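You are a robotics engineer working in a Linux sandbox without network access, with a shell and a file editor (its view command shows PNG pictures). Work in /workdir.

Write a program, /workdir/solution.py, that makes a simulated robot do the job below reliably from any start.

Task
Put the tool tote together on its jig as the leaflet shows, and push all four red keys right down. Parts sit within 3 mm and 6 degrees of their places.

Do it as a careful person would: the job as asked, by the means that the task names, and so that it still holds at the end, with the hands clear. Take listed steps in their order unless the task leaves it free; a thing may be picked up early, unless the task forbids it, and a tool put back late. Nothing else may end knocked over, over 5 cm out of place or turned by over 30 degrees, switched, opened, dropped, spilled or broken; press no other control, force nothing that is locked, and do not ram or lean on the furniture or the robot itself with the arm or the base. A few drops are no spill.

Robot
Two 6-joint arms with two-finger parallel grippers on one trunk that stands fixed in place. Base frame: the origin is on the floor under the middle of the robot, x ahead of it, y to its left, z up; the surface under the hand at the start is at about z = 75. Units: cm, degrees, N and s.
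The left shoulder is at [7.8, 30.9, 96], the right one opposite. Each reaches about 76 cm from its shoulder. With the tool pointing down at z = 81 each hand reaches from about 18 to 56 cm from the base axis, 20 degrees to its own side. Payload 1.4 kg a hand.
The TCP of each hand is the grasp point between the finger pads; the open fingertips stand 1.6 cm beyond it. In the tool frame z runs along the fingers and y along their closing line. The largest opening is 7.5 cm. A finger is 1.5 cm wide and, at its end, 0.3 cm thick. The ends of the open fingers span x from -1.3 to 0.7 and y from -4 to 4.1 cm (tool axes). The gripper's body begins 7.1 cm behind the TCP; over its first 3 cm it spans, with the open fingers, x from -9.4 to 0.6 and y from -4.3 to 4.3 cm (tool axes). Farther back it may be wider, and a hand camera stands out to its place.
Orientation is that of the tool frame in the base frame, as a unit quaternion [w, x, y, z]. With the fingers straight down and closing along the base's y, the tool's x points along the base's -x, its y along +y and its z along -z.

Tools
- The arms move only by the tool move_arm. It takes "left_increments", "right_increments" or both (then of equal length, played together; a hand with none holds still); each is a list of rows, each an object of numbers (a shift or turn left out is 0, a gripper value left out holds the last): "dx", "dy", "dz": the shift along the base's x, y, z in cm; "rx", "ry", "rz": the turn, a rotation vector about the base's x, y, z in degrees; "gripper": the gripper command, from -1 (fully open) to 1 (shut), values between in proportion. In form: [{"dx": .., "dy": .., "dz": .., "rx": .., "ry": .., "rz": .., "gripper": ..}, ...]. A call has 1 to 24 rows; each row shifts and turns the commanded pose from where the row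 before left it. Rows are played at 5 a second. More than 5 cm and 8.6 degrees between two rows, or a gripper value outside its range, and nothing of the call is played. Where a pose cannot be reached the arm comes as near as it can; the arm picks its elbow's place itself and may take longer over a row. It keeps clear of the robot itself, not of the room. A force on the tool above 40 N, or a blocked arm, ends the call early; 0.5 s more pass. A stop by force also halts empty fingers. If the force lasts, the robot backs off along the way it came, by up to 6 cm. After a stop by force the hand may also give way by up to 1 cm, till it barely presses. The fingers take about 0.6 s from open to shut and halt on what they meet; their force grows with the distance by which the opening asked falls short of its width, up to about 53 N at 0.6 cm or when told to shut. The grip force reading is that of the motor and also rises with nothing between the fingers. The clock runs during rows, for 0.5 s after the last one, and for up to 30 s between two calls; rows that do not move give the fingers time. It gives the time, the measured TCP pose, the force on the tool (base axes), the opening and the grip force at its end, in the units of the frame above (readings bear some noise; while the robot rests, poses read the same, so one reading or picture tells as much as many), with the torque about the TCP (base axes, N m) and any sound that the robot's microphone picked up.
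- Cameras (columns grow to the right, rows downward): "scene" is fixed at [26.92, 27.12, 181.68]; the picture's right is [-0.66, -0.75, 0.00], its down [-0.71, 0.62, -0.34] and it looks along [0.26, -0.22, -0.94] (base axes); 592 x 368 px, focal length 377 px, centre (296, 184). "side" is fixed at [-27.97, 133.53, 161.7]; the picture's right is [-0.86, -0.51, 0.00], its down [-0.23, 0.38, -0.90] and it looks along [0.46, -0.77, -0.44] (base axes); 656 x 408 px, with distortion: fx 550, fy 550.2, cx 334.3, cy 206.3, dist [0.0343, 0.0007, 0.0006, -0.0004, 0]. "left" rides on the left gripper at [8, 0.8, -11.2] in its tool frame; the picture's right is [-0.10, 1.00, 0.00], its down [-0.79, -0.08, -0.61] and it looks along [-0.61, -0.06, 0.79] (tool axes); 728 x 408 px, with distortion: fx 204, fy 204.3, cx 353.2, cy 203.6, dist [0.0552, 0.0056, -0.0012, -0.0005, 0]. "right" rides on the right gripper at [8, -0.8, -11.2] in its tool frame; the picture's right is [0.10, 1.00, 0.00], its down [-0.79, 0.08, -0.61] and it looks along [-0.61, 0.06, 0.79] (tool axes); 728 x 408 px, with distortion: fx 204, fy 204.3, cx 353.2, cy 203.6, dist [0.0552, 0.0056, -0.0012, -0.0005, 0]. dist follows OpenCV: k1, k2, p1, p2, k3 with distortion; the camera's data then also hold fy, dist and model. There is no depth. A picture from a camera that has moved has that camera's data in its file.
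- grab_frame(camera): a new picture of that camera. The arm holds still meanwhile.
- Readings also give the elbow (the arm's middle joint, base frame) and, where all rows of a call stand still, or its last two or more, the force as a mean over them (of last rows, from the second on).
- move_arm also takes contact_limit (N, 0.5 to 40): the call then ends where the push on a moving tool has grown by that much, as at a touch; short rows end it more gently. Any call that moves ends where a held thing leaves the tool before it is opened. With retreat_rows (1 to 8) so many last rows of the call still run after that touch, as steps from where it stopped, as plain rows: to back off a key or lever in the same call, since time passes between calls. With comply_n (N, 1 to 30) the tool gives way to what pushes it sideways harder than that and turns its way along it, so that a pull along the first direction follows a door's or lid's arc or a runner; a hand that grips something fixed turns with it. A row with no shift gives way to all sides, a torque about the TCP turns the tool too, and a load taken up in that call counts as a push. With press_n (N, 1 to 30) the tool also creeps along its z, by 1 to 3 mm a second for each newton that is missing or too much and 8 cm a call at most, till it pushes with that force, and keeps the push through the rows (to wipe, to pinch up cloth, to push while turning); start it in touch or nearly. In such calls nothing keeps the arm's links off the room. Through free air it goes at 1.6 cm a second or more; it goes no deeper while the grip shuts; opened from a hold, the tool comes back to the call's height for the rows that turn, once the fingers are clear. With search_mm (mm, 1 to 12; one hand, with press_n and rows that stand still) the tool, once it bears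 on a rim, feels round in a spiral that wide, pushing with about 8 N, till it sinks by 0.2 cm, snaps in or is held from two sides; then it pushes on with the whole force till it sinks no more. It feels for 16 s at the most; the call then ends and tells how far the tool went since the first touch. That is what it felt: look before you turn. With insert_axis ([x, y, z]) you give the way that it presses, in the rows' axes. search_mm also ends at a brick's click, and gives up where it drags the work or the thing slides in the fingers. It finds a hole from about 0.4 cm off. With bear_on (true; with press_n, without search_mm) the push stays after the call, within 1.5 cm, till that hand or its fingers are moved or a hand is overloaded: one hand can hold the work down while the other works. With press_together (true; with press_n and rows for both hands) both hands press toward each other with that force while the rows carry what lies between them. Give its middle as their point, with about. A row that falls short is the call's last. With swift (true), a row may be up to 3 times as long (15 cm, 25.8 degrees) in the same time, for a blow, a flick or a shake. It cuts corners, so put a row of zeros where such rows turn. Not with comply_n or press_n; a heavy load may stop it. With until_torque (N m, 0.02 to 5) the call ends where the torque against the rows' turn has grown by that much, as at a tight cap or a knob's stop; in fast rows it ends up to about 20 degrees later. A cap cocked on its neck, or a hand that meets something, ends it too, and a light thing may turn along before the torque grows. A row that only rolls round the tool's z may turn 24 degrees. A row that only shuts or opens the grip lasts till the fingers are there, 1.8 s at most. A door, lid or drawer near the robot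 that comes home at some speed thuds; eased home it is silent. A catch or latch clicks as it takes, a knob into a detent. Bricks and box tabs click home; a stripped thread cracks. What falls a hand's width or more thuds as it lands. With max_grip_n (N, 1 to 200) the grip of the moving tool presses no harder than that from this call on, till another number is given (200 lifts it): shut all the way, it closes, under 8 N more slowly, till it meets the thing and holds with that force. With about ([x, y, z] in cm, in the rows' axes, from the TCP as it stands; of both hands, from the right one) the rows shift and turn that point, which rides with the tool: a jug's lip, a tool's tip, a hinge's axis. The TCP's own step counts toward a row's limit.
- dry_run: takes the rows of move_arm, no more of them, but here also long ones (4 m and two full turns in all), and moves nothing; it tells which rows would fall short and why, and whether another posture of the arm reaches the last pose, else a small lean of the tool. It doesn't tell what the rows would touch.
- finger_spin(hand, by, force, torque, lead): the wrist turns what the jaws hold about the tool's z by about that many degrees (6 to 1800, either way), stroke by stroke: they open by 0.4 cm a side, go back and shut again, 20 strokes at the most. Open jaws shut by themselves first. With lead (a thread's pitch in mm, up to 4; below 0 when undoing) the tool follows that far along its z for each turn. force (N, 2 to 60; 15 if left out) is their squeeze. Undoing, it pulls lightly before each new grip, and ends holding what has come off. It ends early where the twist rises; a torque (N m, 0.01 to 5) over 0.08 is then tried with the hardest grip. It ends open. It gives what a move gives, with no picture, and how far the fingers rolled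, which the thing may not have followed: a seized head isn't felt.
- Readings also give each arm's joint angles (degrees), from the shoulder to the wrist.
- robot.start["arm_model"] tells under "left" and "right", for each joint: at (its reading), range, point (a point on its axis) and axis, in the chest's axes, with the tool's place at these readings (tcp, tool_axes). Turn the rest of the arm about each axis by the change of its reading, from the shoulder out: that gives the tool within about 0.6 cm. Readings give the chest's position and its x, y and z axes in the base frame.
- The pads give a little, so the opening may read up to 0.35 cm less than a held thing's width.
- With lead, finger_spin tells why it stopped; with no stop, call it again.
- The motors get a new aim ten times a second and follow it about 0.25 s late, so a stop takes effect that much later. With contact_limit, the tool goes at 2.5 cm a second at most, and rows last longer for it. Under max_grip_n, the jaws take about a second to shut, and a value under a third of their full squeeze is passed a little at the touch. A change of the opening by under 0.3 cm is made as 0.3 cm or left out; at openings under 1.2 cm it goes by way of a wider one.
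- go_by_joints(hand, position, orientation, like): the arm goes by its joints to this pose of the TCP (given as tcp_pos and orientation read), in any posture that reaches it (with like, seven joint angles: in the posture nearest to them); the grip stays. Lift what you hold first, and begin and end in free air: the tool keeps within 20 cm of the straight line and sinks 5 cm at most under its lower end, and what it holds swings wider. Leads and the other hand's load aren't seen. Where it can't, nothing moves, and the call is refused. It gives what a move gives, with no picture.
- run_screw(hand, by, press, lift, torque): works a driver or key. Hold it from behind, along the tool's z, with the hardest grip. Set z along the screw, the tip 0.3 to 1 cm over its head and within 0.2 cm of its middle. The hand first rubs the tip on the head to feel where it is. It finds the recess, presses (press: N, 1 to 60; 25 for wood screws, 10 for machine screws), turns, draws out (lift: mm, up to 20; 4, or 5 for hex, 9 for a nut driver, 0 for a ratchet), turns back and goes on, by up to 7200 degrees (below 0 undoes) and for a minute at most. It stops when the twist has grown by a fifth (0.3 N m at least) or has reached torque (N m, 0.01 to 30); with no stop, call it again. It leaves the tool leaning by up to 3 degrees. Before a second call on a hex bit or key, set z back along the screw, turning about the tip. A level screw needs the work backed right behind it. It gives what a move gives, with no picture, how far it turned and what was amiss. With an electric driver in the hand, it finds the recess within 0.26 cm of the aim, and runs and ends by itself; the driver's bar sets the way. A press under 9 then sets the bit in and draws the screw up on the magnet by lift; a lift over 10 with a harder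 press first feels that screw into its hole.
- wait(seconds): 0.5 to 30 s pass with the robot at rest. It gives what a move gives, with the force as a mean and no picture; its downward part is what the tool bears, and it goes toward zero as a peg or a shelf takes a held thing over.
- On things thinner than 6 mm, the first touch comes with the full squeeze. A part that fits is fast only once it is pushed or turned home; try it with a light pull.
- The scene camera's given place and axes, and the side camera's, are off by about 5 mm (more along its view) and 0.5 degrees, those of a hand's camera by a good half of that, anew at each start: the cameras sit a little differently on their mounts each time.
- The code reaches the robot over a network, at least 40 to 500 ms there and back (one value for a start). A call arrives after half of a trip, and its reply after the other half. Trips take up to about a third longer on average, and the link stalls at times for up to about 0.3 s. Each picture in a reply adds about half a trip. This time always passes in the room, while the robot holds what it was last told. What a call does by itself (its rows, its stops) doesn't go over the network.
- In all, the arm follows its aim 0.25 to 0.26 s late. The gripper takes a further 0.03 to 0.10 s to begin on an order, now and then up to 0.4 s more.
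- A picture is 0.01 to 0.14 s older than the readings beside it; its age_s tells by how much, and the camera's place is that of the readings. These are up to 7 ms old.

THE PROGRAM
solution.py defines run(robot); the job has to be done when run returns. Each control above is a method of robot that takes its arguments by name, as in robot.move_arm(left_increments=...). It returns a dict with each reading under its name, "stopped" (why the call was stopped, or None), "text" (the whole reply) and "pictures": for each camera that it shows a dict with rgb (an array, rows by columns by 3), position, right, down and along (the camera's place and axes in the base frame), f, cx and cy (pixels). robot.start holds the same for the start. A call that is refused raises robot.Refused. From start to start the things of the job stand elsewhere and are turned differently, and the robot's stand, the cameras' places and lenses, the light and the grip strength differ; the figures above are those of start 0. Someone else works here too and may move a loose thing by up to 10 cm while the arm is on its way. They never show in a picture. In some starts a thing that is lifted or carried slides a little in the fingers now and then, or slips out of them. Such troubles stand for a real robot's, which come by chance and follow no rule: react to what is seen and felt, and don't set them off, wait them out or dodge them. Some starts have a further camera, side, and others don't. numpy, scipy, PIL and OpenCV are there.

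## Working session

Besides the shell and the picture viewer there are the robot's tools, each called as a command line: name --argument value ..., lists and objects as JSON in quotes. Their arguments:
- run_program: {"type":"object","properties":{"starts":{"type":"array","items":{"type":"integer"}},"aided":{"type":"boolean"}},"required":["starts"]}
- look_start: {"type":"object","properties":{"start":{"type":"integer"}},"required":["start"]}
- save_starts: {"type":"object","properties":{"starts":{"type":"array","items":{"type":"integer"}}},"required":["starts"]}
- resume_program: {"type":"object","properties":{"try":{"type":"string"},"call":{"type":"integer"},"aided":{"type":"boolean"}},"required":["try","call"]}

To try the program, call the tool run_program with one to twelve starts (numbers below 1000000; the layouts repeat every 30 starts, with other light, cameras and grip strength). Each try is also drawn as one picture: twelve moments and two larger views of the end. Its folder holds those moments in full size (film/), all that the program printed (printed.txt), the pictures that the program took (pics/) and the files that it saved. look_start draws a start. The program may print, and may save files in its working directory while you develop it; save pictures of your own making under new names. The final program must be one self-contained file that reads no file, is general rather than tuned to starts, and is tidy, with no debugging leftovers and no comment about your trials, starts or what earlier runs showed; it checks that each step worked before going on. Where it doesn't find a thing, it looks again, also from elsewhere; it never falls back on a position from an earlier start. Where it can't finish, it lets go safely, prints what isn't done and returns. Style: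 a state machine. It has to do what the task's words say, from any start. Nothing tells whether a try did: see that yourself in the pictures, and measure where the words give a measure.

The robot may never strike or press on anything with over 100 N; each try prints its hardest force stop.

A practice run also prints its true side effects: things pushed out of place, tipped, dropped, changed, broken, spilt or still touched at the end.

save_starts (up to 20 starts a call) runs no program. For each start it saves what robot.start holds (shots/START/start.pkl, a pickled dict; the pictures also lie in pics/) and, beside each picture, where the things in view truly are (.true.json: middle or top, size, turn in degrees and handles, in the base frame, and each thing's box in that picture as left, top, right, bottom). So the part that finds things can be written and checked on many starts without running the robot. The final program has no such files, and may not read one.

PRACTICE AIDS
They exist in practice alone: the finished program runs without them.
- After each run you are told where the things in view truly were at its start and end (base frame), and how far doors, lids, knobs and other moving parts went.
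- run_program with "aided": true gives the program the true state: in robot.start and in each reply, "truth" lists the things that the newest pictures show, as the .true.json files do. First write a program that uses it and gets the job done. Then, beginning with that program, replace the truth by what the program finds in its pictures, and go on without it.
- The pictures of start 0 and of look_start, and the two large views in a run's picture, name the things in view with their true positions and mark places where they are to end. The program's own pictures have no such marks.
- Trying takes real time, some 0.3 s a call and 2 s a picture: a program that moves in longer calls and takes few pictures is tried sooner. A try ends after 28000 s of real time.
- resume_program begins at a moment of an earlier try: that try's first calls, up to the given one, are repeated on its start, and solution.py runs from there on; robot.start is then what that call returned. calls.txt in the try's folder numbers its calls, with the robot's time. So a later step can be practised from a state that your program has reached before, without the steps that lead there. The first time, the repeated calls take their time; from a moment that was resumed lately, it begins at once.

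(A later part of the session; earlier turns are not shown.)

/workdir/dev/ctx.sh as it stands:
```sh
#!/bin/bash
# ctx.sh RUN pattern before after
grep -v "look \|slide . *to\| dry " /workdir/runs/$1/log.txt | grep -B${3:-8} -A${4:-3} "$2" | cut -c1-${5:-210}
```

```bash
cd /workdir && grep -n "^\[32[3-9]\]\|^\[33[01]\]" runs/047_start23/log.txt | cut -c1-200; ls runs/047_start23/pics | sed -n 100,125p; cat dev/ov.py | head -40; grep -c "" runs/047_start23/log.txt; grep "took\|find key\|== relay" runs/047_start23/log.txt | head -20 | cut -c1-180
```

```text
338:[323] look left fit 0.76 0.4s bottom:0.90 end:0.86 end:0.92 side:0.94 key:0.06 key:0.73 key:0.71
339:[323]  watch key at (-12.78 0.65 -1.51 | 98.5 2.2 -70.9) inhand (-0.05 -0.00 -0.08 | -0.0 0.5 -0.1) true(-12.8 12.9 2.1 y135 t90) est-true(0.01 -0.09 -0.02)
340:[324]  slide l T to (-14.61 12.64 2.22) miss (0.07 -0.10 -0.02 | -0.0 0.3 0.2) F [-0. -0.  2.]
341:[325]  grip l 2.13 -> 2.11
342:[330]  travel l (-13.88 7.10 5.58) miss (-0.18 -0.03 0.13 | 0.1 -0.1 -0.1) room 26
343:[331] look left fit 0.86 0.3s bottom:0.92 end:0.79 end:0.86
344:[331]  find key (-12.47 12.35 1.07) [-1.    0.    0.01] yaw 45 true(-12.5 12.4 1.1 y135 t90) est-true(0.03 -0.05 -0.03)
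345:[331] == fetch left key of the bottom t=473
166_left.png
173_left.json
173_left.png
175_left.json
175_left.png
184_left.json
184_left.png
190_left.json
190_left.png
192_left.json
192_left.png
195_left.json
195_left.png
201_left.json
201_left.png
203_left.json
203_left.png
212_left.json
212_left.png
215_left.json
215_left.png
218_left.json
218_left.png
222_left.json
222_left.png
227_left.json
"""ov.py run n[,scale (centred on held part)|,x,y,scale|,X,Y,Z,scale] ...  -> v/a.png   (n: call number; suffix r = raw, p = before the fit)"""
import sys; sys.path.insert(0,'/workdir/dev')
from dbg import *
import glob
run=glob.glob('/workdir/runs/'+sys.argv[1]+'*')[0]; ims=[]; W,H=728,408
for a in sys.argv[2:]:
    q=a.split(','); n=int(q[0].rstrip('rp')); have=sorted(int(f[-8:-4]) for f in glob.glob(run+'/L/0*.pkl')+glob.glob(run+'/L/1*.pkl')); n=max([h for h in have if h<=n] or have[:1])
    w,arm,v,d=load(run,n,'pre' if 'p' in q[0] else 'post')
    if len(q) in (2,5):
        c=centre_of([a.held for a in w.arms if a.held][0])[None,:3,3] if len(q)==2 else np.array([[float(t) for t in q[1:4]]])
        x,y=np.array([727,407])-v.project(c)[0]; sc=float(q[-1])
    else: x,y,sc=[float(t) for t in q[1:]] if len(q)>1 else (363.5,203.5,1)
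    M=np.array([[-sc,0,W/2-.5+sc*(727-x)],[0,-sc,H/2-.5+sc*(407-y)]],float)
    im=cv2.warpAffine(np.ascontiguousarray((255*(v.rgb[:,:,::-1]/255.)**.7).astype(np.uint8)),M,(W,H),flags=cv2.INTER_CUBIC)
    if 'r' not in q[0]:
        so=w.solids(arm); wh,k,X_,u,nn=v.edges(so,range(len(so)-1))
        for p,i in zip((u@M[:,:2].T+M[:,2]).round().astype(int),wh):
            c=(0,255,0) if i>=len(w.fixed) else (255,255,0)
            if sc>1.5: cv2.circle(im,tuple(map(int,p)),1,c,-1)
            elif 0<=p[0]<W and 0<=p[1]<H: im[p[1],p[0]]=c
    cv2.putText(im,f'{n} {arm.name}',(5,15),0,0.5,(0,255,255),1); ims.append(im)
if len(ims)>1 and len(ims)%2: ims.append(ims[0]*0)
cv2.imwrite('/workdir/v/a.png',np.vstack([np.hstack(ims[i:i+2]) for i in range(0,len(ims),2)]))
713
[18]  find key (-10.19 36.89 0.69) [-0.01  1.    0.  ] yaw -0 true(-10.3 36.9 0.7 y-1 t90) est-true(0.11 -0.01 -0.01)
[18]  find key (-19.05 20.78 0.68) [0.   1.   0.01] yaw -116 true(-19.7 22.0 0.7 y178 t90) est-true(0.65 -1.22 -0.02)
[18]  find key (-4.66 21.75 1.09) [-1.   -0.01 -0.01] yaw 177 true(-4.7 21.8 1.1 y-92 t90) est-true(0.04 -0.05 -0.01)
[21]  find key (-19.78 22.02 0.61) [ 0.    1.   -0.03] yaw 175 true(-19.7 22.0 0.7 y178 t90) est-true(-0.08 0.02 -0.09)
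[32]  took left end merit 1.00 open 3.6 []
[83]  took right end merit 1.00 open 3.6 []
[131]  find key (-4.71 21.77 1.10) [-1.  0. -0.] yaw 178 true(-4.7 21.8 1.1 y-92 t90) est-true(-0.01 -0.03 0.00)
[138]  took left key merit 0.99 open 3.6 [10]
[140] == relay left key of the bottom t=197
[156]  find key (-12.43 12.37 1.08) [-1.    0.    0.01] yaw 46 true(-12.4 12.4 1.1 y136 t90) est-true(-0.03 -0.03 -0.02)
[164]  took left key merit 0.99 open 3.6 [10]
[166] == relay left key of the bottom t=240
[181]  find key (-12.07 12.02 1.07) [-1.   -0.    0.01] yaw 46 true(-12.1 12.0 1.1 y136 t90) est-true(0.03 0.02 -0.03)
[188]  took left key merit 0.99 open 3.6 [10]
[190] == relay left key of the bottom t=276
[206]  find key (-12.27 12.29 1.10) [-1.  0. -0.] yaw 45 true(-12.3 12.3 1.1 y135 t90) est-true(0.03 -0.01 -0.00)
[215]  took left key merit 0.99 open 3.6 [10]
[217] == relay left key of the bottom t=313
[232]  find key (-12.19 12.18 1.09) [-1.    0.01 -0.01] yaw 47 true(-12.2 12.2 1.1 y136 t90) est-true(0.01 -0.02 -0.01)
[241]  took left key merit 0.99 open 3.6 [10]
```

```bash
cd /workdir && cat src/40_arm.py
```

```text
# ---------------------------------------------------------------- one arm

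OPEN = 7.5
JOINT_AXES = "zyyyxz"
FRICTION_LAG = np.array([0.12, 0.22, 0.22, 0.2, 0.2, 0.2]) * DEG
STIFFNESS = np.array([80, 80, 80, 10, 10, 10]) * 100.0
LIMIT_MARGIN = 4 * DEG
LEAST_BEND = 15 * DEG
EASY_MARGIN = np.array([4, 4, 17, 6, 4, 4]) * DEG
# How the joints turn to draw the wrist straight toward the shoulder.
DRAW_IN = np.array([0, -0.5, 1, -0.5, 0, 0])


class Setback(Exception):
    """A step did not go as planned."""


def eased(count):
    shares = np.arange(1, count + 1) / count
    return shares * shares * (3 - 2 * shares)


def rows_for(frames, pace):
    """Rows needed for a path, at about so many cm (and twice as many degrees) a row."""
    steps = np.array([apart(b, a) for a, b in zip(frames, frames[1:])])
    effort = np.maximum(np.linalg.norm(steps[:, :3], axis=1), np.linalg.norm(steps[:, 3:], axis=1) / DEG / 2)
    return int(effort.max() * len(steps) / pace) + 1


class Arm:
    """Kinematics, the errors of the readings as far as they are known, and motion."""

    # Base, fingers and camera mount; then per joint its offset, sag, play and passing error.
    DOUBT = np.r_[spread((1.5, 1.5, 0.8), 1.2), spread(0.3, 1.5), spread(0.3, 0.35),
                  np.repeat((1.0, 0.6, 0.08, 0.1), 6) * DEG]

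    def __init__(self, robot, name, base, first):
        self.robot, self.name, self.base = robot, name, base
        self.block = np.arange(first, first + len(self.DOUBT))
        self.sign = 1 if name == "left" else -1
        self.other, self.held, self.width = None, None, 0.0
        self.fingers, self.errors = np.eye(4), np.zeros((4, 6))
        self.side, self.bias = np.zeros(6), np.zeros(6)
        self.travelled, self.tint = 0.0, np.zeros(2)
        self.angles = self.measure_links(robot.start)
        self.take(robot.start)
        self.aim = self.angles.copy()
        self.lens = Lens(robot.start["pictures"][name])
        self.mount = inverse(self.reading) @ self.lens.pose

    def read_pose(self, reply):
        turn = Rotation.from_quat(reply[self.name + "_orientation"], scalar_first=True)
        return pose(turn.as_matrix(), reply[self.name + "_tcp_pos"])

    def measure_links(self, start):
        """Takes the links and limits from the robot's own model, and returns the present joint angles."""
        model, used = start["arm_model"][self.name], [0, 1, 3, 4, 5, 6]
        points = np.array(model["point"])[used] + start["chest position"]
        axes, tool = np.array(model["axis"])[used], self.read_pose(start)
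        along = np.linalg.lstsq(np.c_[axes[4], -axes[5]], points[5] - points[4], rcond=None)[0]
        wrist = points[5] + along[1] * axes[5]
        self.wrist = carry(inverse(tool), wrist[None])[0]
        lengths = np.linalg.norm(np.diff([*points[1:4], wrist], axis=0), axis=1)
        self.links = np.array([points[0], (np.hypot(*(points[1] - points[0])[:2]), 0, (points[1] - points[0])[2]),
                               *np.outer(lengths, Z), (0, 0, 0)])
        angles = self.solve(tool)
        senses = np.sign((self.joint_lines(angles)[1] * axes).sum(1))
        room = (np.array(model["range"])[used] - np.array(model["at"])[used, None]) * DEG
        self.lowest, self.highest = np.sort(angles[:, None] + senses[:, None] * room).T
        self.lowest, self.highest = self.lowest + LIMIT_MARGIN, self.highest - LIMIT_MARGIN
        self.lowest[2] = LEAST_BEND
        return angles

    def chain(self, angles):
        frames = [np.eye(4)]
        for k, (link, axis) in enumerate(zip(self.links, JOINT_AXES)):
            frames.append(frames[-1] @ shift(link) @ spin(axis, angles[..., k]))
        return np.stack(frames[1:], -3)

    def flange(self, angles):
        return self.chain(angles)[..., 5, :, :] @ shift(-self.wrist)

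    def joint_lines(self, angles):
        frames = self.chain(angles)
        axes = [frames[..., k, :3, "xyz".index(axis)] for k, axis in enumerate(JOINT_AXES)]
        return frames[..., :3, 3], np.stack(axes, -2)

    def solve(self, tool):
        """Joint angles for tool poses in the base frame; out of reach the elbow is straight."""
        turn = tool[..., :3, :3]
        wrist = tool[..., :3, 3] + turn @ self.wrist - self.links[0]
        upper, fore, hand = self.links[2:5, 2]
        swing = np.arctan2(wrist[..., 1], wrist[..., 0])
        turn = spin("z", -swing)[..., :3, :3] @ turn
        pitch = np.pi - np.arctan2(turn[..., 0, 2], -turn[..., 2, 2])
        rest = spin("y", -pitch)[..., :3, :3] @ turn
        out = np.hypot(wrist[..., 0], wrist[..., 1]) - hand * np.sin(pitch) - self.links[1, 0]
        up = wrist[..., 2] - hand * np.cos(pitch) - self.links[1, 2]
        bend = np.arccos(np.clip((out ** 2 + up ** 2 - upper ** 2 - fore ** 2) / (2 * upper * fore), -1, 1))
        lift = np.arctan2(out, up) - np.arctan2(fore * np.sin(bend), upper + fore * np.cos(bend))
        return np.stack([swing, lift, bend, pitch - lift - bend, np.arctan2(-rest[..., 1, 2], rest[..., 2, 2]),
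                         np.arctan2(-rest[..., 0, 1], rest[..., 0, 0])], -1)

    def error_terms(self, angles, side):
        """What each kind of joint error is multiplied by in this posture."""
        points, axes = self.joint_lines(angles)
        masses = np.concatenate([points[..., 2:5, :], carry(self.flange(angles), np.array([[-3, 0, -9]]))], -2)
        weights = np.array([1.0, 0.9, 0.5, 0.8]) * (np.arange(6)[:, None] < np.array([2, 3, 4, 6]))
        levers = (weights[..., None] * (masses[..., None, :, :] - points[..., None, :])).sum(-2)
        load = (np.cross(Z, levers) * axes).sum(-1) / (1, 50, 50, 10, 10, 10)
        return np.stack(np.broadcast_arrays(1.0, load, -side, 1.0), -2)

    def error(self, angles, side):
        return (self.error_terms(angles, side) * self.errors).sum(-2)

    def place(self, angles):
        """Where the fingers truly are at these readings."""
        return self.base @ self.flange(angles + self.error(angles, self.side)) @ self.fingers

    def angles_for(self, tool):
        true = self.solve(inverse(self.base) @ tool @ inverse(self.fingers))
        return true - self.error(true - self.error(true, self.side), self.side)

    def room(self, angles):
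        """How far the tightest joint stays inside its limits, in degrees."""
        return np.minimum(angles - self.lowest, self.highest - angles).min(-1) / DEG

    def eased_in(self, angles, ends):
        """Postures kept well inside the limits, where the arm is steadier, unless the given ends lie farther out."""
        lowest, highest = np.minimum(self.lowest + EASY_MARGIN, ends.min(0)), np.maximum(self.highest - EASY_MARGIN, ends.max(0))
        return np.clip(angles + np.maximum(lowest[2] - angles[:, 2:3], 0) * DRAW_IN, lowest, highest)

    def refresh(self):
        self.pose = self.place(self.angles)

    @property
    def camera(self):
        return self.pose @ self.mount

    def link(self, size, camera=False):
        """How the fingers, or the camera, move with each of the unknowns."""
        points, axes = self.joint_lines(self.angles + self.error(self.angles, self.side))
        joints = adjoint(self.base) @ np.c_[np.cross(points, axes), axes].T
        out = np.zeros((6, size))
        out[:, self.block] = np.hstack([np.eye(6), adjoint(self.pose), adjoint(self.camera) * camera,
                                        *(joints * term for term in self.error_terms(self.angles, self.side))])
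        return out

    def correct(self, step):
        step = step[self.block].reshape(-1, 6)
        self.base = twist(step[0]) @ self.base
        self.fingers, self.mount = self.fingers @ twist(step[1]), self.mount @ twist(step[2])
        self.errors = self.errors + step[3:]
        self.refresh()

    def take(self, reply):
        self.reading = self.read_pose(reply)
        before, self.angles = self.angles, self.solve(self.reading)
        self.travelled += np.abs(self.angles - before).max()
        self.opening = reply[self.name + "_width"]
        self.force = np.array(reply[self.name + "_force"])
        self.refresh()

    def play(self, rows):
        """Returns why not all the rows were played, if so."""
        for first in range(0, len(rows), 24):
            reply = self.robot.move_arm(**{self.name + "_increments": rows[first:first + 24]})
            self.take(reply)
            self.other.take(reply)
            if reply["stopped"] or "out of reach" in reply["text"]:
                self.aim = self.angles.copy()
                return reply["stopped"] or "out of reach"
        return None

    def give(self, angles, force, spot):
        """How far the soft joints give when the hand exerts a force at a spot in the tool's frame."""
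        points, axes = self.joint_lines(angles)
        levers = carry(self.flange(angles), np.array([spot])) - points
        return np.cross(axes, levers) @ (force @ self.base[:3, :3]) / STIFFNESS

    def rows(self, aims, most=(4.8, 8.4)):
        """The rows that take the command through joint angles, none longer than so many cm and degrees."""
        frames, rows = self.flange(np.vstack([self.aim, aims])), []
        for start, end in zip(frames, frames[1:]):
            step = apart(end, start) / spread(1, 1)
            count = int((np.linalg.norm(step.reshape(2, 3), axis=1) / most).max()) + 1
            rows += [dict(zip(("dx", "dy", "dz", "rx", "ry", "rz"), (step / count).tolist())) for _ in range(count)]
        return rows

    def follow(self, path, touching=False, opening=None, lead=0.0):
        """Runs through joint angles, one a row, making up for the friction and play of the joints."""
        sides, side = [], self.side
        for step in np.diff([self.angles, *path], axis=0):
            side = np.clip(side + step / (0.12 * DEG), -1, 1)
            sides.append(side)
        if self.held:
            middle = carry(self.held.local, self.held.shape.outline).mean(0)
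            lead = lead + self.give(path, KINDS[self.held.name].weight * Z, middle)
        aims = path + lead + self.bias + FRICTION_LAG * sides + self.errors[2] * (sides - self.side)
        rows = self.rows(aims)
        if opening is not None:
            rows[0]["gripper"] = 1 - 2 * opening / OPEN
        self.aim, self.side = aims[-1], side
        reason = self.play(rows)
        if reason and (self.held or "left the tool" not in reason):
            raise Setback(f"the {self.name} arm was stopped: {reason}")
        if reason:
            self.follow(path[np.abs(path - self.angles).sum(1).argmin():], touching, opening)
        elif not touching and np.linalg.norm(self.miss(self.place(path[-1]))[:3]) > 2:
            self.ease_off()
            raise Setback(f"something holds the {self.name} arm back")
        elif not touching:
            lag = (aims - lead)[-1] - self.angles - FRICTION_LAG * self.side
            self.bias = np.clip(self.bias + 0.6 * np.clip(lag - self.bias, -DEG, DEG), -2 * DEG, 2 * DEG)

    def ease_off(self):
        """Takes the command back to where the arm is, so that it presses on nothing."""
        self.follow(self.angles[None], touching=True)

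    def sweep(self, path, pace=2.6, opening=None):
        """Runs smoothly along evenly spaced joint angles."""
        steps = eased(rows_for(self.flange(path), pace)) * (len(path) - 1)
        self.follow(np.transpose([np.interp(steps, range(len(path)), joint) for joint in path.T]), opening=opening)

    def slide(self, goal, pace=1.2, touching=False):
        """Moves the fingers along a straight line."""
        count = rows_for([self.pose, goal], pace)
        path = self.angles_for(between(self.pose, goal, eased(count)))
        if self.room(path[-1]) < -3:
            raise Setback(f"the {self.name} arm cannot reach that far")
        self.follow(path, touching)

    def miss(self, goal, spot=(0, 0, 0)):
        """How far a spot in the tool's frame is from where the goal would put it, and the turn left."""
        return apart(goal @ shift(spot), self.pose @ shift(spot))

    def settle(self, goal, shifts, turns=0.6, spot=(0, 0, 0), tries=5):
        """Corrects the pose until it is within the tolerances; returns whether it is."""
        for _ in range(tries):
            if (np.abs(self.miss(goal, spot)) < spread(shifts, turns)).all():
                return True
            self.slide(goal)
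        return (np.abs(self.miss(goal, spot)) < spread(shifts, turns)).all()

    def parked(self):
        return np.array([45 * self.sign, 0, 78, 92, 0, 25 * self.sign]) * DEG

    def grip(self, opening):
        self.play([{"gripper": max(1 - 2 * opening / OPEN, -1)}])
```

```bash
cd /workdir && grep -n -A14 "def key_shape" src/20_shapes.py; grep -n -A22 "def hand_points\|def finger" src/*.py | head -70; python dev/ov.py 047_start23 321r,3 323r,3; grep -l "took . *key merit .* \[\(9\|10\|11\|12\|13\|14\)\]" runs/0[34]*/log.txt; grep -h "took .*key" runs/04*/log.txt | awk '{print $NF}' | sort | uniq -c
```

```text
49:def key_shape():
50-    """The head is up and broad along x."""
51-    shank = box(-0.5, 0.5, -0.69, 0.69, -2.6, KEY_NECK)
52-    shank = bevel(shank, "xz", (0.2, -2.6), (0.5, -1.4), MIRROR_ONE)
53-    shank = bevel(shank, "yz", (0.38, -2.6), (0.69, -1.4), MIRROR_ONE)
54-    head = bevel(box(-1.1, 1.1, -0.7, 0.7, KEY_NECK, 2.6), "yz", (0.44, 2.6), (0.7, 2.34), MIRROR_ONE)
55-    return Shape([shank, bevel(head, "xz", (0.84, 2.6), (1.1, 2.34), MIRROR_ONE)], "red", pitch=0.15)
56-
57-
58-def holder_shape(inner, outer, slot, width, height):
59-    return Shape([box(inner * a, outer * a, slot * b, width * b, 0, height) for a, b in MIRROR_BOTH],
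60-                 "pine")
61-
62-
63-def jig_shapes():
src/20_shapes.py:79:def finger_shape():
src/20_shapes.py-80-    """The finger on the tool's +y side, with its pad at y = 0."""
src/20_shapes.py-81-    tip = bevel(box(-2.72, 0.75, 0, 0.62, -1.48, 1.38), "xz", (-0.8, 1.38), (-2.72, -1.48))
src/20_shapes.py-82-    root = bevel(box(-6, 0.75, 0, 2.65, -6.3, -1.48), "xz", (-2.72, -1.48), (-3.74, -3))
src/20_shapes.py-83-    return Shape([bevel(tip, "yz", (0.24, 1.38), (0.62, -1.48)), bevel(root, "yz", (0.62, -1.48), (1.68, -4))], "black")
src/20_shapes.py-84-
src/20_shapes.py-85-
src/20_shapes.py-86-def carriage_shape():
src/20_shapes.py-87-    """The broad root of that finger."""
src/20_shapes.py-88-    return Shape([box(-9.4, 0.8, 0, 2.75, -6.8, -5.1)], "black", 2.0)
src/20_shapes.py-89-
src/20_shapes.py-90-
src/20_shapes.py-91-def palm_shape():
src/20_shapes.py-92-    return Shape([box(-9.4, 0.7, -4.4, 4.4, -14, -6.7)], "black", 2.0)
src/20_shapes.py-93-
src/20_shapes.py-94-
src/20_shapes.py-95-def wrist_shape():
src/20_shapes.py-96-    """The gripper's motor, and the camera with its strut."""
src/20_shapes.py-97-    return Shape([box(-8, -0.8, -3.6, 3.6, -23, -14), box(1, 10.2, -2.4, 2.4, -14.6, -10.2)], "black", 4.0)
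src/20_shapes.py-98-
src/20_shapes.py-99-
src/20_shapes.py-100-def limb_shape():
src/20_shapes.py-101-    return Shape([box(-4.5, 4.5, -4.5, 4.5, -4, 29)], "black", 8.0)
--
src/20_shapes.py:105:def hand_points(opening):
src/20_shapes.py-106-    """Points on the fingers, the palm, the motor and the camera, in the tool's frame."""
src/20_shapes.py-107-    points = []
src/20_shapes.py-108-    for z, far, thickness in ((1.6, -0.4, 0.3), (1.1, -0.75, 0.4), (0.6, -1.1, 0.55), (0, -1.5, 0.7),
src/20_shapes.py-109-                              (-0.8, -2.1, 0.9), (-1.6, -2.8, 1.1), (-2.4, -3.5, 1.35),
src/20_shapes.py-110-                              (-3.2, -4.2, 1.65), (-4, -5.1, 2), (-4.6, -6, 2.3),
src/20_shapes.py-111-                              (-5.1, -9.7, 2.75), (-6.2, -9.7, 2.75), (-7, -9.7, 2.75)):
src/20_shapes.py-112-        across = np.array([opening / 2, opening / 2 + thickness])
src/20_shapes.py-113-        points += itertools.product(np.linspace(far, 0.8, int(0.8 - far) + 2), np.r_[across, -across], [z])
src/20_shapes.py-114-    for x, y, z in itertools.product(np.linspace(-9.4, 0.6, 9), np.linspace(-4.3, 4.3, 9), (-6.2, -7.6, -9)):
src/20_shapes.py-115-        if z > -7 or abs(y) > 4.2 or abs(x + 4.4) > 4.9:
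src/20_shapes.py-116-            points.append((x, y, z))
src/20_shapes.py-117-    for angle, z in itertools.product(np.arange(12) * 30 * DEG, np.arange(-10, -20, -1.5)):
src/20_shapes.py-118-        points.append((2.9 * np.cos(angle) - 4.4, 2.9 * np.sin(angle), z))
src/20_shapes.py-119-    strut = np.linspace((-1.5, 0, -13), (8.5, 0, -12.2), 9)
src/20_shapes.py-120-    camera = np.array(list(itertools.product((-1.4, 0, 1.4), (-2.1, -0.7, 0.7, 2.1), (-2.8, -1.4, 0))))
src/20_shapes.py-121-    return np.vstack([points, strut + Y, strut - Y, carry(shift(8, 0, -11.2) @ spin("y", -37.6 * DEG), camera)])
src/20_shapes.py-122-
      7 [0]
      1 [101]
     21 [10]
      1 [124]
      1 [137]
      1 [138]
      1 [141]
      1 [158]
      6 [1]
      7 [20]
      5 [21]
      1 [22]
      1 [28]
      1 [2]
      1 [30]
      3 [3]
      2 [4]
      1 [50]
      1 [57]
      4 [58]
      2 [5]
      3 [61]
      2 [65]
      1 [66]
      1 [70]
      1 [7]
      1 [85]
      2 [8]
      1 [94]
      2 [9]
     74 []
```

View /workdir/v/a.png

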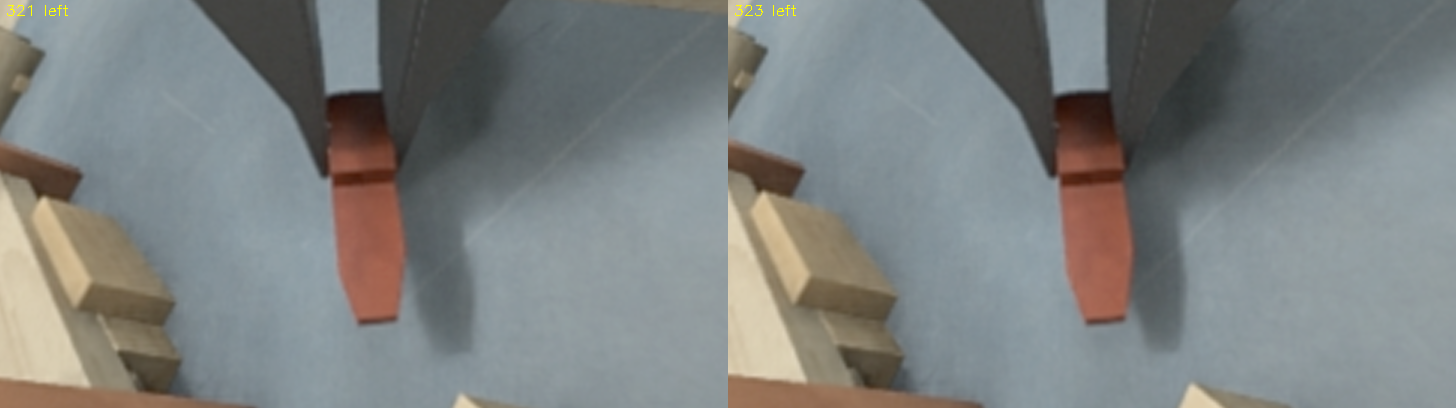

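```bash
cd /workdir && dev/ctx.sh 047_start27 "cannot reach" 22 6 | head -90 | cut -c1-200
```

```text
[267]  stroke f [-0.  0. -0.]  to (0.00 0.00 1.05 |  at (-0.02 -0.06 1.01 | -0.2 0.2 0.1) F [-1. -1. -0.]
[268]  stroke f [-0.  0. -0.]  to (0.00 0.00 0.31 |  at (-0.00 -0.01 0.39 | -0.1 0.2 0.1) F [ 0. -1.  0.]
[269]  stroke f [-0.  0. -0.]  to (0.00 0.00 -0.05 | at (-0.00 0.01 0.05 | -0.1 0.2 0.0) F [-2.  0.  1.]
[270]  recapture left key False 0.52 0
[271]  watch key at (-0.00 -0.02 0.06 | -0.1 0.3 -0.0) inhand (0.07 0.01 -0.03 | 0.0 0.0 0.0) true(-0.1 -12.1 3.6 y90 t1) est-true(0.09 -0.06 -0.00)
[271] == release right key of the bottom t=459
[272]  grip r 3.3099999999999996 -> 3.3
[275] == seat_key right key of the bottom t=465 (-0.01 -0.04 -0.04 | 0.7 0.0 0.2) true(-0.1 -12.1 3.6 y90 t0) est-true(0.09 -0.04 -0.04)
[276]  grip r 0 -> 0.0
[280]  travel l (-27.83 46.39 27.15) miss (0.01 0.08 -0.05 | 0.2 -0.4 0.1) room 5
[284]  travel r (-0.00 -12.82 9.90) miss (-0.06 0.12 -0.10 | 0.2 0.1 -0.1) room 9
[292]  press [ 0.   2.4  4.8  8.4 12.  12.  12.   7.2  3.6  0. ] miss (0.08 -0.04 -0.13 | -0.6 -0.1 -0.0) F [-6. -1.  2.] true(-0.1 -12.1 3.6 y90 t0) est-true(0.09 -0.04 -0.04)
[294] == check_fit right key of the bottom t=499 (-0.01 -0.04 -0.04 | 0.7 0.0 0.2) true(-0.1 -12.1 3.6 y90 t0) est-true(0.09 -0.04 -0.04)
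[294] == next_slot right key of the bottom t=499 (-0.01 -0.04 -0.04 | 0.7 0.0 0.2) true(-0.1 -12.1 3.6 y90 t0) est-true(0.09 -0.04 -0.04)
[294] == fetch far side t=499
[298]  travel r (-2.25 -36.01 7.51) miss (0.08 -0.12 -0.07 | 0.3 -0.2 -0.1) room 35
[299]  confirm side (-0.01 -36.04 -0.02) true(0.0 -36.0 2.5 y180 t0) est-true(-0.01 -0.03 -0.02)
[301]  confirm side (0.00 -36.04 -0.02) true(0.0 -36.0 2.5 y180 t0) est-true(-0.00 -0.03 -0.02)
[304]  grip r 0 -> 0.93
[304]  took right side merit 1.00 open 3.2 []
[306]  watch side at (-4.96 -36.05 -1.75 | -1.0 -0.5 -89.7) inhand (-0.09 0.02 0.01 | 0.4 0.1 -0.1) true(0.0 -35.9 4.6 y-180 t1) est-true(0.08 -0.04 -0.05)
[306] == carry_over far side t=521
[306] ## far side, carry_over: the right arm cannot reach that far
[306] == recover far side t=521
[311]  travel l (-6.39 -25.59 18.30) miss (-0.08 0.03 -0.14 | 0.1 0.2 0.1) room 35
[311]  observer (-12.29 -13.52 17.08)
[312]  recapture left side False 0.61 0
[313]  watch side at (-4.99 -36.06 -1.58 | -1.6 -0.2 -89.3) inhand (-0.19 0.01 -0.06 | 0.4 0.7 -0.4) true(0.1 -35.9 4.6 y-179 t1) est-true(-0.04 -0.03 0.12)
[313] == carry_over far side t=534
[316]  travel l (-27.93 46.53 27.16) miss (0.10 0.03 0.15 | 0.1 -0.1 0.1) room 6
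[316] ## far side, carry_over: the right arm cannot reach that far
[316] == recover far side t=547
[321]  travel l (-6.28 -25.52 18.57) miss (-0.03 0.20 -0.39 | 0.7 0.3 -0.0) room 35
[321]  observer (-12.26 -13.65 17.47)
[322]  recapture left side False 0.60 0
[323]  watch side at (-4.85 -36.06 -1.42 | -1.4 -0.7 -89.1) inhand (-0.24 0.02 -0.08 | 0.3 0.5 -0.5) true(0.2 -35.9 4.7 y-179 t1) est-true(-0.02 -0.02 0.18)
[323] == carry_over far side t=560
[326]  travel l (-27.94 46.53 27.15) miss (0.09 0.14 0.19 | 0.3 -0.5 0.4) room 6
[326] ## far side, carry_over: the right arm cannot reach that far
[326] == recover far side t=573
[331]  travel l (-6.30 -25.48 18.64) miss (-0.16 0.15 -0.23 | 0.3 -0.1 -0.3) room 34
[331]  observer (-12.21 -13.58 17.49)
[332]  recapture left side False 0.59 0
[333]  watch side at (-4.87 -36.01 -1.39 | -1.4 -0.7 -89.1) inhand (-0.26 0.02 -0.09 | 0.3 0.5 -0.6) true(0.2 -35.8 4.7 y-179 t1) est-true(-0.03 -0.08 0.21)
[333] == shift_hold far side t=586
[336]  travel l (-27.93 46.52 27.13) miss (0.20 0.19 0.18 | 0.3 -0.4 0.2) room 6
[340]  travel r (-0.84 -39.03 5.55) miss (0.02 -0.16 0.09 | 0.0 0.0 0.1) room 38
[341]  watch side at (-5.06 -39.00 -2.39 | -0.0 -0.1 -90.0) inhand (-0.26 0.03 -0.08 | 0.3 0.4 -0.6) true(0.0 -38.9 3.7 y-180 t1) est-true(-0.04 -0.02 0.21)
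[343]  watch side at (-5.17 -38.95 -3.31 | 0.0 0.5 -89.5) inhand (-0.26 0.03 -0.07 | 0.3 0.4 -0.6) true(-0.1 -38.8 2.8 y-179 t1) est-true(-0.03 -0.09 0.19)
[344]  slide r T to (-0.86 -39.03 4.01) miss (-0.06 0.10 -0.26 | 0.4 0.3 0.3) F [-2. -0.  2.]
[345]  grip r 1.73 -> 1.73
[347]  confirm side (0.23 -39.20 0.18) true(0.2 -39.1 2.5 y180 t0) est-true(-0.01 -0.08 0.18)
[350]  grip r 0 -> 0.93
[352]  watch side at (-4.87 -39.23 -1.57 | -0.8 -1.3 -89.9) inhand (0.13 0.01 -0.03 | 0.5 -0.1 -0.6) true(0.1 -39.0 4.6 y-180 t2) est-true(0.04 -0.10 0.13)
[352] == carry_over far side t=615
[352] ## far side, carry_over: the right arm cannot reach that far
[352] == recover far side t=615
[358]  travel l (-10.40 -28.16 16.86) miss (-0.14 0.17 -0.36 | 0.5 0.2 0.1) room 23
[358]  observer (-9.39 -14.87 15.78)
[359]  recapture left side False 0.50 0
[360]  watch side at (-4.92 -39.21 -1.58 | -1.7 -0.6 -89.8) inhand (0.17 0.02 -0.03 | 0.4 0.9 -0.7) true(0.2 -39.0 4.6 y-180 t1) est-true(-0.06 -0.08 0.12)
[360] == carry_over far side t=629
[363]  travel l (-27.93 46.49 27.12) miss (0.12 0.24 0.13 | 0.2 -0.4 0.3) room 6
[363] ## far side, carry_over: the right arm cannot reach that far
[363] == recover far side t=642
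[369]  travel l (-10.32 -28.11 16.93) miss (-0.27 0.07 -0.22 | 0.4 -0.2 -0.1) room 23
[369]  observer (-9.23 -14.71 15.71)
[370]  recapture left side False 0.58 0
[371]  watch side at (-4.88 -39.20 -1.52 | -1.8 -0.5 -89.8) inhand (0.16 0.03 -0.03 | 0.3 1.1 -0.7) true(0.2 -39.0 4.7 y-180 t1) est-true(-0.01 -0.07 0.08)
[371] == carry_over far side t=655
[374]  travel l (-27.94 46.52 27.13) miss (0.17 0.09 0.24 | 0.2 -0.2 0.1) room 6
[374] ## far side, carry_over: the right arm cannot reach that far
[374] == recover far side t=668
[380]  travel l (-10.27 -28.11 17.00) miss (-0.04 0.28 -0.36 | 0.7 0.3 -0.0) room 23
[380]  observer (-9.38 -14.94 15.87)
[381]  recapture left side False 0.60 0
[382]  watch side at (-4.82 -39.19 -1.49 | -1.9 -0.3 -89.7) inhand (0.20 0.03 0.01 | 0.2 1.3 -0.7) true(0.3 -39.0 4.7 y-179 t1) est-true(-0.04 -0.07 0.11)
[382] == carry_over far side t=682
[385]  travel l (-27.95 46.49 27.13) miss (0.36 0.20 0.10 | 0.4 -0.3 0.3) room 6
[385] ## far side, carry_over: the right arm cannot reach that far
[385] == recover far side t=694
[391]  travel l (-10.18 -28.12 17.04) miss (0.13 0.28 -0.09 | 0.3 -0.3 0.0) room 22
[391]  observer (-9.47 -14.93 15.72)
[392]  recapture left side False 0.57 0
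[393]  watch side at (-4.73 -39.17 -1.43 | -1.7 -0.4 -89.6) inhand (0.21 0.04 0.02 | 0.1 1.1 -0.6) true(0.4 -39.0 4.8 y-179 t1) est-true(-0.06 -0.04 0.07)
[393] == shift_hold far side t=708
[396]  travel l (-27.92 46.53 27.09) miss (0.40 0.11 0.11 | 0.1 -0.6 0.2) room 6
[400]  travel r (-0.72 -39.05 6.01) miss (0.17 -0.08 0.16 | 0.1 -0.2 -0.3) room 38
[401]  watch side at (-5.21 -38.96 -2.44 | -0.2 0.0 -89.5) inhand (0.21 0.04 0.03 | 0.1 1.1 -0.6) true(-0.1 -38.8 3.8 y-179 t1) est-true(-0.06 -0.08 0.06)
[403]  watch side at (-5.05 -39.19 -3.26 | -0.4 0.2 -89.9) inhand (0.21 0.04 0.03 | 0.1 1.2 -0.6) true(0.0 -39.1 3.0 y-180 t0) est-true(0.00 -0.01 0.04)
```

```bash
cd /workdir && dev/ctx.sh 047_start16 "no clear way" 12 3 | head -70 | cut -c1-200; dev/ctx.sh 047_start18 "not in its place" 28 25 | cut -c1-200
```

```text
[820]  stroke f [-0.  0. -0.]  to (0.00 0.00 2.63 |  at (-0.06 -0.13 2.51 | -0.4 0.0 -0.0) F [-0. -0.  0.]
[821]  stroke f [-0.  0. -0.]  to (0.00 0.00 1.81 |  at (0.01 -0.10 1.76 | -0.1 -0.1 -0.1) F [-0. -1.  0.]
[823]  watch key at (-0.02 -0.07 1.71 | 0.5 -0.0 -0.1) inhand (0.09 -0.00 -0.08 | -0.1 0.8 0.1) true(-0.1 -12.0 14.5 y91 t0) est-true(0.01 -0.09 0.01)
[824]  stroke f [-0.  0. -0.]  to (0.00 0.00 1.01 |  at (-0.06 -0.02 0.95 | -0.2 -0.0 0.2) F [-1. -1.  0.]
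[825]  stroke f [-0.  0. -0.]  to (0.00 0.00 0.25 |  at (-0.04 0.01 0.29 | -0.1 -0.0 0.2) F [-0. -0.  1.]
[826]  stroke f [-0.  0. -0.]  to (0.00 0.00 -0.05 | at (-0.05 0.04 -0.01 | -0.1 0.2 0.2) F [-1. -1.  1.]
[828]  watch key at (-0.00 -0.02 0.02 | 0.3 0.1 0.1) inhand (0.10 0.00 -0.08 | -0.1 1.2 -0.0) true(-0.1 -12.0 12.8 y91 t1) est-true(0.03 -0.04 0.02)
[828] == release right key of the handle t=1422
[829]  grip r 3.2699999999999996 -> 3.28
[832] == seat_key right key of the handle t=1428 (-0.07 0.06 -0.01 | 0.3 -0.1 -0.2) true(-0.1 -12.0 12.8 y90 t0) est-true(0.03 -0.04 -0.01)
[833]  grip r 0 -> 0.0
[838] !! None ['left hand out of reach, approached as far as the arm can: row 4 (row 4: the arm would meet the other arm; short by 1.0 cm and 0.0 degrees)', "left joints allow a turn about the tool's 
[849] ## right key of the handle, seat_key: no clear way for the right arm
[849] == recover right key of the handle t=1434 (-0.07 0.06 -0.01 | 0.3 -0.1 -0.2) true(-0.1 -12.0 12.8 y90 t0) est-true(0.03 -0.04 -0.01)
[851]  recapture right key False 0.50 2
[851] == seat_key right key of the handle t=1450 (-0.08 0.06 -0.01 | 0.4 -0.1 -0.2) true(-0.1 -12.0 12.8 y90 t0) est-true(0.02 -0.04 -0.01)
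[852]  grip r 0 -> 0.0
[854] !! None ['left hand out of reach, approached as far as the arm can: row 2 (row 2: the arm would meet the other arm; short by 1.2 cm and 0.0 degrees)', "left joints allow a turn about the tool's 
[857] ## right key of the handle, seat_key: no clear way for the right arm
[857] == recover right key of the handle t=1455 (-0.08 0.06 -0.01 | 0.4 -0.1 -0.2) true(-0.1 -12.0 12.8 y90 t0) est-true(0.02 -0.04 -0.01)
[857] == seat_key right key of the handle t=1455 (-0.08 0.06 -0.01 | 0.4 -0.1 -0.2) true(-0.1 -12.0 12.8 y90 t0) est-true(0.02 -0.04 -0.01)
[858]  grip r 0 -> 0.0
[860] !! None ['left hand out of reach, approached as far as the arm can: row 1 (row 1: the arm would meet the other arm; short by 1.2 cm and 0.0 degrees)', "left joints allow a turn about the tool's 
[863] ## right key of the handle, seat_key: no clear way for the right arm
[863] == recover right key of the handle t=1470 (-0.08 0.06 -0.01 | 0.4 -0.1 -0.2) true(-0.1 -12.0 12.8 y90 t0) est-true(0.02 -0.04 -0.01)
[863] == seat_key right key of the handle t=1470 (-0.08 0.06 -0.01 | 0.4 -0.1 -0.2) true(-0.1 -12.0 12.8 y90 t0) est-true(0.02 -0.04 -0.01)
[864]  grip r 0 -> 0.0
[866] !! None ['left hand out of reach, approached as far as the arm can: row 1 (row 1: the arm would meet the other arm; short by 1.8 cm and 0.0 degrees)', "left joints allow a turn about the tool's 
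[869] ## right key of the handle, seat_key: no clear way for the right arm
[869] == recover right key of the handle t=1486 (-0.08 0.06 -0.01 | 0.4 -0.1 -0.2) true(-0.1 -12.0 12.8 y90 t0) est-true(0.02 -0.04 -0.01)
[869] == check_fit right key of the handle t=1486 (-0.08 0.06 -0.01 | 0.4 -0.1 -0.2) true(-0.1 -12.0 12.8 y90 t0) est-true(0.02 -0.04 -0.01)
[869] == next_slot right key of the handle t=1486 (-0.08 0.06 -0.01 | 0.4 -0.1 -0.2) true(-0.1 -12.0 12.8 y90 t0) est-true(0.02 -0.04 -0.01)
[629]  observer (-15.09 -4.11 22.61)
[630]  recapture right handle True 0.92 0
[631]  watch handle at (0.04 10.39 -0.05 | 0.9 0.5 0.4) inhand (0.34 -0.01 -0.19 | -0.9 0.7 -0.3) true(-0.1 10.4 12.2 y90 t1) est-true(0.13 -0.01 -0.05)
[632]  stroke f [-0. -0. -0.]  to (0.00 8.89 0.00 |  at (-0.02 8.89 0.01 | 0.0 0.3 -0.0) F [-0.  1. -1.]
[633]  stroke f [-0. -0. -0.]  to (0.00 7.39 0.00 |  at (-0.03 7.49 -0.07 | 0.3 0.4 -0.0) F [-1.  0. -1.]
[634]  stroke f [-0. -0. -0.]  to (0.00 5.99 0.00 |  at (0.03 6.09 -0.07 | 0.2 0.1 0.0) F [-2.  0. -1.]
[635]  stroke f [-0. -0. -0.]  to (0.00 5.75 0.00 |  at (0.03 5.77 -0.00 | 0.1 0.1 -0.0) F [-0.  0.  0.]
[637]  watch handle at (0.11 5.74 -0.00 | 0.1 -0.1 0.1) inhand (0.34 -0.02 -0.17 | -1.0 0.7 -0.3) true(0.0 5.8 12.3 y90 t0) est-true(0.09 -0.01 -0.10)
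[641]  watch handle at (0.08 5.72 -0.02 | 0.0 -0.2 -0.0) inhand (0.33 -0.02 -0.19 | -1.1 0.7 -0.4) true(-0.1 5.8 12.2 y89 t0) est-true(0.16 -0.06 -0.02)
[642]  stroke f [-0. -0. -0.]  to (0.00 5.02 0.00 |  at (0.14 4.97 -0.07 | 0.2 0.2 0.2) F [ 1.  1. -2.]
[643]  stroke f [-0. -0. -0.]  to (0.00 4.27 0.00 |  at (0.15 4.21 -0.05 | 0.2 0.1 0.4) F [-2.  1. -1.]
[644]  stroke f [-0. -0. -0.]  to (0.00 3.51 0.00 |  at (0.13 3.58 -0.06 | 0.2 0.0 0.2) F [-1.  1. -0.]
[645]  stroke f [-0. -0. -0.]  to (0.00 3.35 0.00 |  at (0.15 3.34 -0.02 | 0.1 0.1 0.3) F [ 7. -0.  0.]
[647]  watch handle at (0.12 3.47 -0.05 | 0.3 -0.0 0.3) inhand (0.32 -0.02 -0.16 | -1.1 0.8 -0.3) true(0.0 3.4 12.2 y90 t0) est-true(0.11 0.01 -0.05)
[648]  stroke f [-0. -0. -0.]  to (0.00 2.77 0.00 |  at (0.21 2.76 -0.18 | 0.5 0.2 0.3) F [-2.  1. -0.]
[649]  stroke f [-0. -0. -0.]  to (0.00 2.06 0.00 |  at (0.22 2.11 -0.18 | 0.5 0.2 0.3) F [-1.  1. -1.]
[650]  stroke f [-0. -0. -0.]  to (0.00 1.41 0.00 |  at (0.21 1.57 -0.15 | 0.3 0.2 0.3) F [-2.  1. -1.]
[651]  stroke f [-0. -0. -0.]  to (0.00 0.87 0.00 |  at (0.25 1.01 -0.18 | 0.4 0.4 0.4) F [-4.  1. -2.]
[652]  stroke f [-0. -0. -0.]  to (0.00 0.31 0.00 |  at (0.26 0.41 -0.19 | 0.3 0.1 0.4) F [-3.  0. -1.]
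[653]  stroke f [-0. -0. -0.]  to (0.00 0.20 0.00 |  at (0.16 0.28 -0.17 | 0.3 0.3 0.2) F [-2.  1. -1.]
[655]  watch handle at (0.11 0.23 -0.03 | 0.3 0.2 0.3) inhand (0.29 -0.03 -0.12 | -1.1 0.8 -0.3) true(0.0 0.2 12.2 y90 t0) est-true(0.10 -0.05 -0.02)
[660]  watch handle at (0.12 0.07 -0.06 | 0.2 -0.5 0.4) inhand (0.28 -0.03 -0.12 | -1.2 1.0 -0.3) true(0.0 0.0 12.2 y90 t0) est-true(0.11 -0.06 -0.06)
[660] == release handle t=928
[661]  grip l 3.3499999999999996 -> 3.37
[664] == check_fit handle t=932 (0.01 0.16 -0.02 | 0.1 -0.0 -0.3) true(0.0 0.2 12.2 y90 t0) est-true(0.01 -0.04 -0.02)
[667]  travel r (-27.36 -47.86 26.81) miss (-0.05 -0.08 0.05 | -0.0 -0.2 -0.2) room 6
[670]  travel l (-6.71 0.65 20.06) miss (0.05 0.14 0.10 | 0.4 -0.4 0.1) room 17
[673]  travel l (-5.55 3.92 19.99) miss (0.04 -0.05 0.21 | -0.3 -0.6 0.2) room 28
[674] ## handle, check_fit: the handle is not in its place
[674] == recover handle t=948
[674] == next_slot handle t=948
[674] == fetch handle t=948
[674] == regrip handle t=948
[677]  travel l (0.26 15.21 15.92) miss (-0.06 -0.08 0.35 | -0.0 0.1 0.1) room 21
[678]  confirm handle (-0.02 0.15 12.16) true(0.0 0.2 12.2 y90 t0) est-true(-0.02 -0.05 -0.04)
[681]  confirm handle (-0.03 0.15 12.17) true(0.0 0.2 12.2 y90 t0) est-true(-0.03 -0.05 -0.03)
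[685]  grip l 0 -> 2.15
[685]  took left handle merit 1.00 open 4.4 []
[685] == push_handle handle t=960
[689]  travel r (-2.02 -7.01 20.67) miss (-0.23 0.01 0.06 | -0.2 0.2 -0.0) room 47
[689]  observer (-15.03 -4.08 22.37)
[691]  watch handle at (0.03 0.19 -0.04 | 0.2 0.1 0.1) inhand (0.01 -0.00 -0.04 | -0.2 0.1 -0.2) true(-0.1 0.2 12.2 y90 t0) est-true(0.12 -0.04 -0.04)
[693]  watch handle at (0.05 0.17 -0.02 | 0.2 0.1 0.2) inhand (0.01 -0.00 -0.07 | -0.2 0.0 -0.3) true(-0.1 0.2 12.2 y90 t0) est-true(0.14 -0.03 -0.02)
[695]  watch handle at (0.06 0.16 -0.03 | 0.2 0.1 0.2) inhand (-0.00 -0.01 -0.07 | -0.3 0.1 -0.3) true(-0.1 0.2 12.2 y90 t0) est-true(0.15 -0.03 -0.03)
[698]  watch handle at (0.08 0.10 0.02 | 0.2 -0.0 0.1) inhand (0.01 -0.01 -0.06 | -0.3 0.1 -0.3) true(0.0 0.2 12.3 y90 t0) est-true(0.07 -0.09 -0.08)
[701]  watch handle at (0.09 0.03 -0.04 | 0.2 -0.1 0.2) inhand (-0.00 -0.01 -0.05 | -0.3 0.1 -0.4) true(0.0 0.1 12.2 y90 t0) est-true(0.07 -0.06 -0.04)
[701] == release handle t=972
[702]  grip l 3.3499999999999996 -> 3.33
[705] == check_fit handle t=976 (-0.00 0.11 -0.01 | 0.1 -0.1 -0.3) true(0.0 0.1 12.2 y90 t0) est-true(-0.00 0.01 -0.01)
[705] == next_slot handle t=976 (-0.00 0.11 -0.01 | 0.1 -0.1 -0.3) true(0.0 0.1 12.2 y90 t0) est-true(-0.00 0.01 -0.01)
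[705] == fetch left key of the handle t=976
[708]  travel r (-27.40 -47.83 26.80) miss (-0.13 -0.25 0.10 | -0.1 -0.3 -0.2) room 6
[713]  travel l (-1.01 35.00 5.45) miss (-0.24 -0.12 -0.05 | -0.5 0.3 -0.3) room 8
[714]  find key (-5.78 30.78 0.71) [-0.  1.  0.] yaw -72 true(-5.8 30.8 0.7 y-73 t90) est-true(0.02 -0.02 0.01)
```

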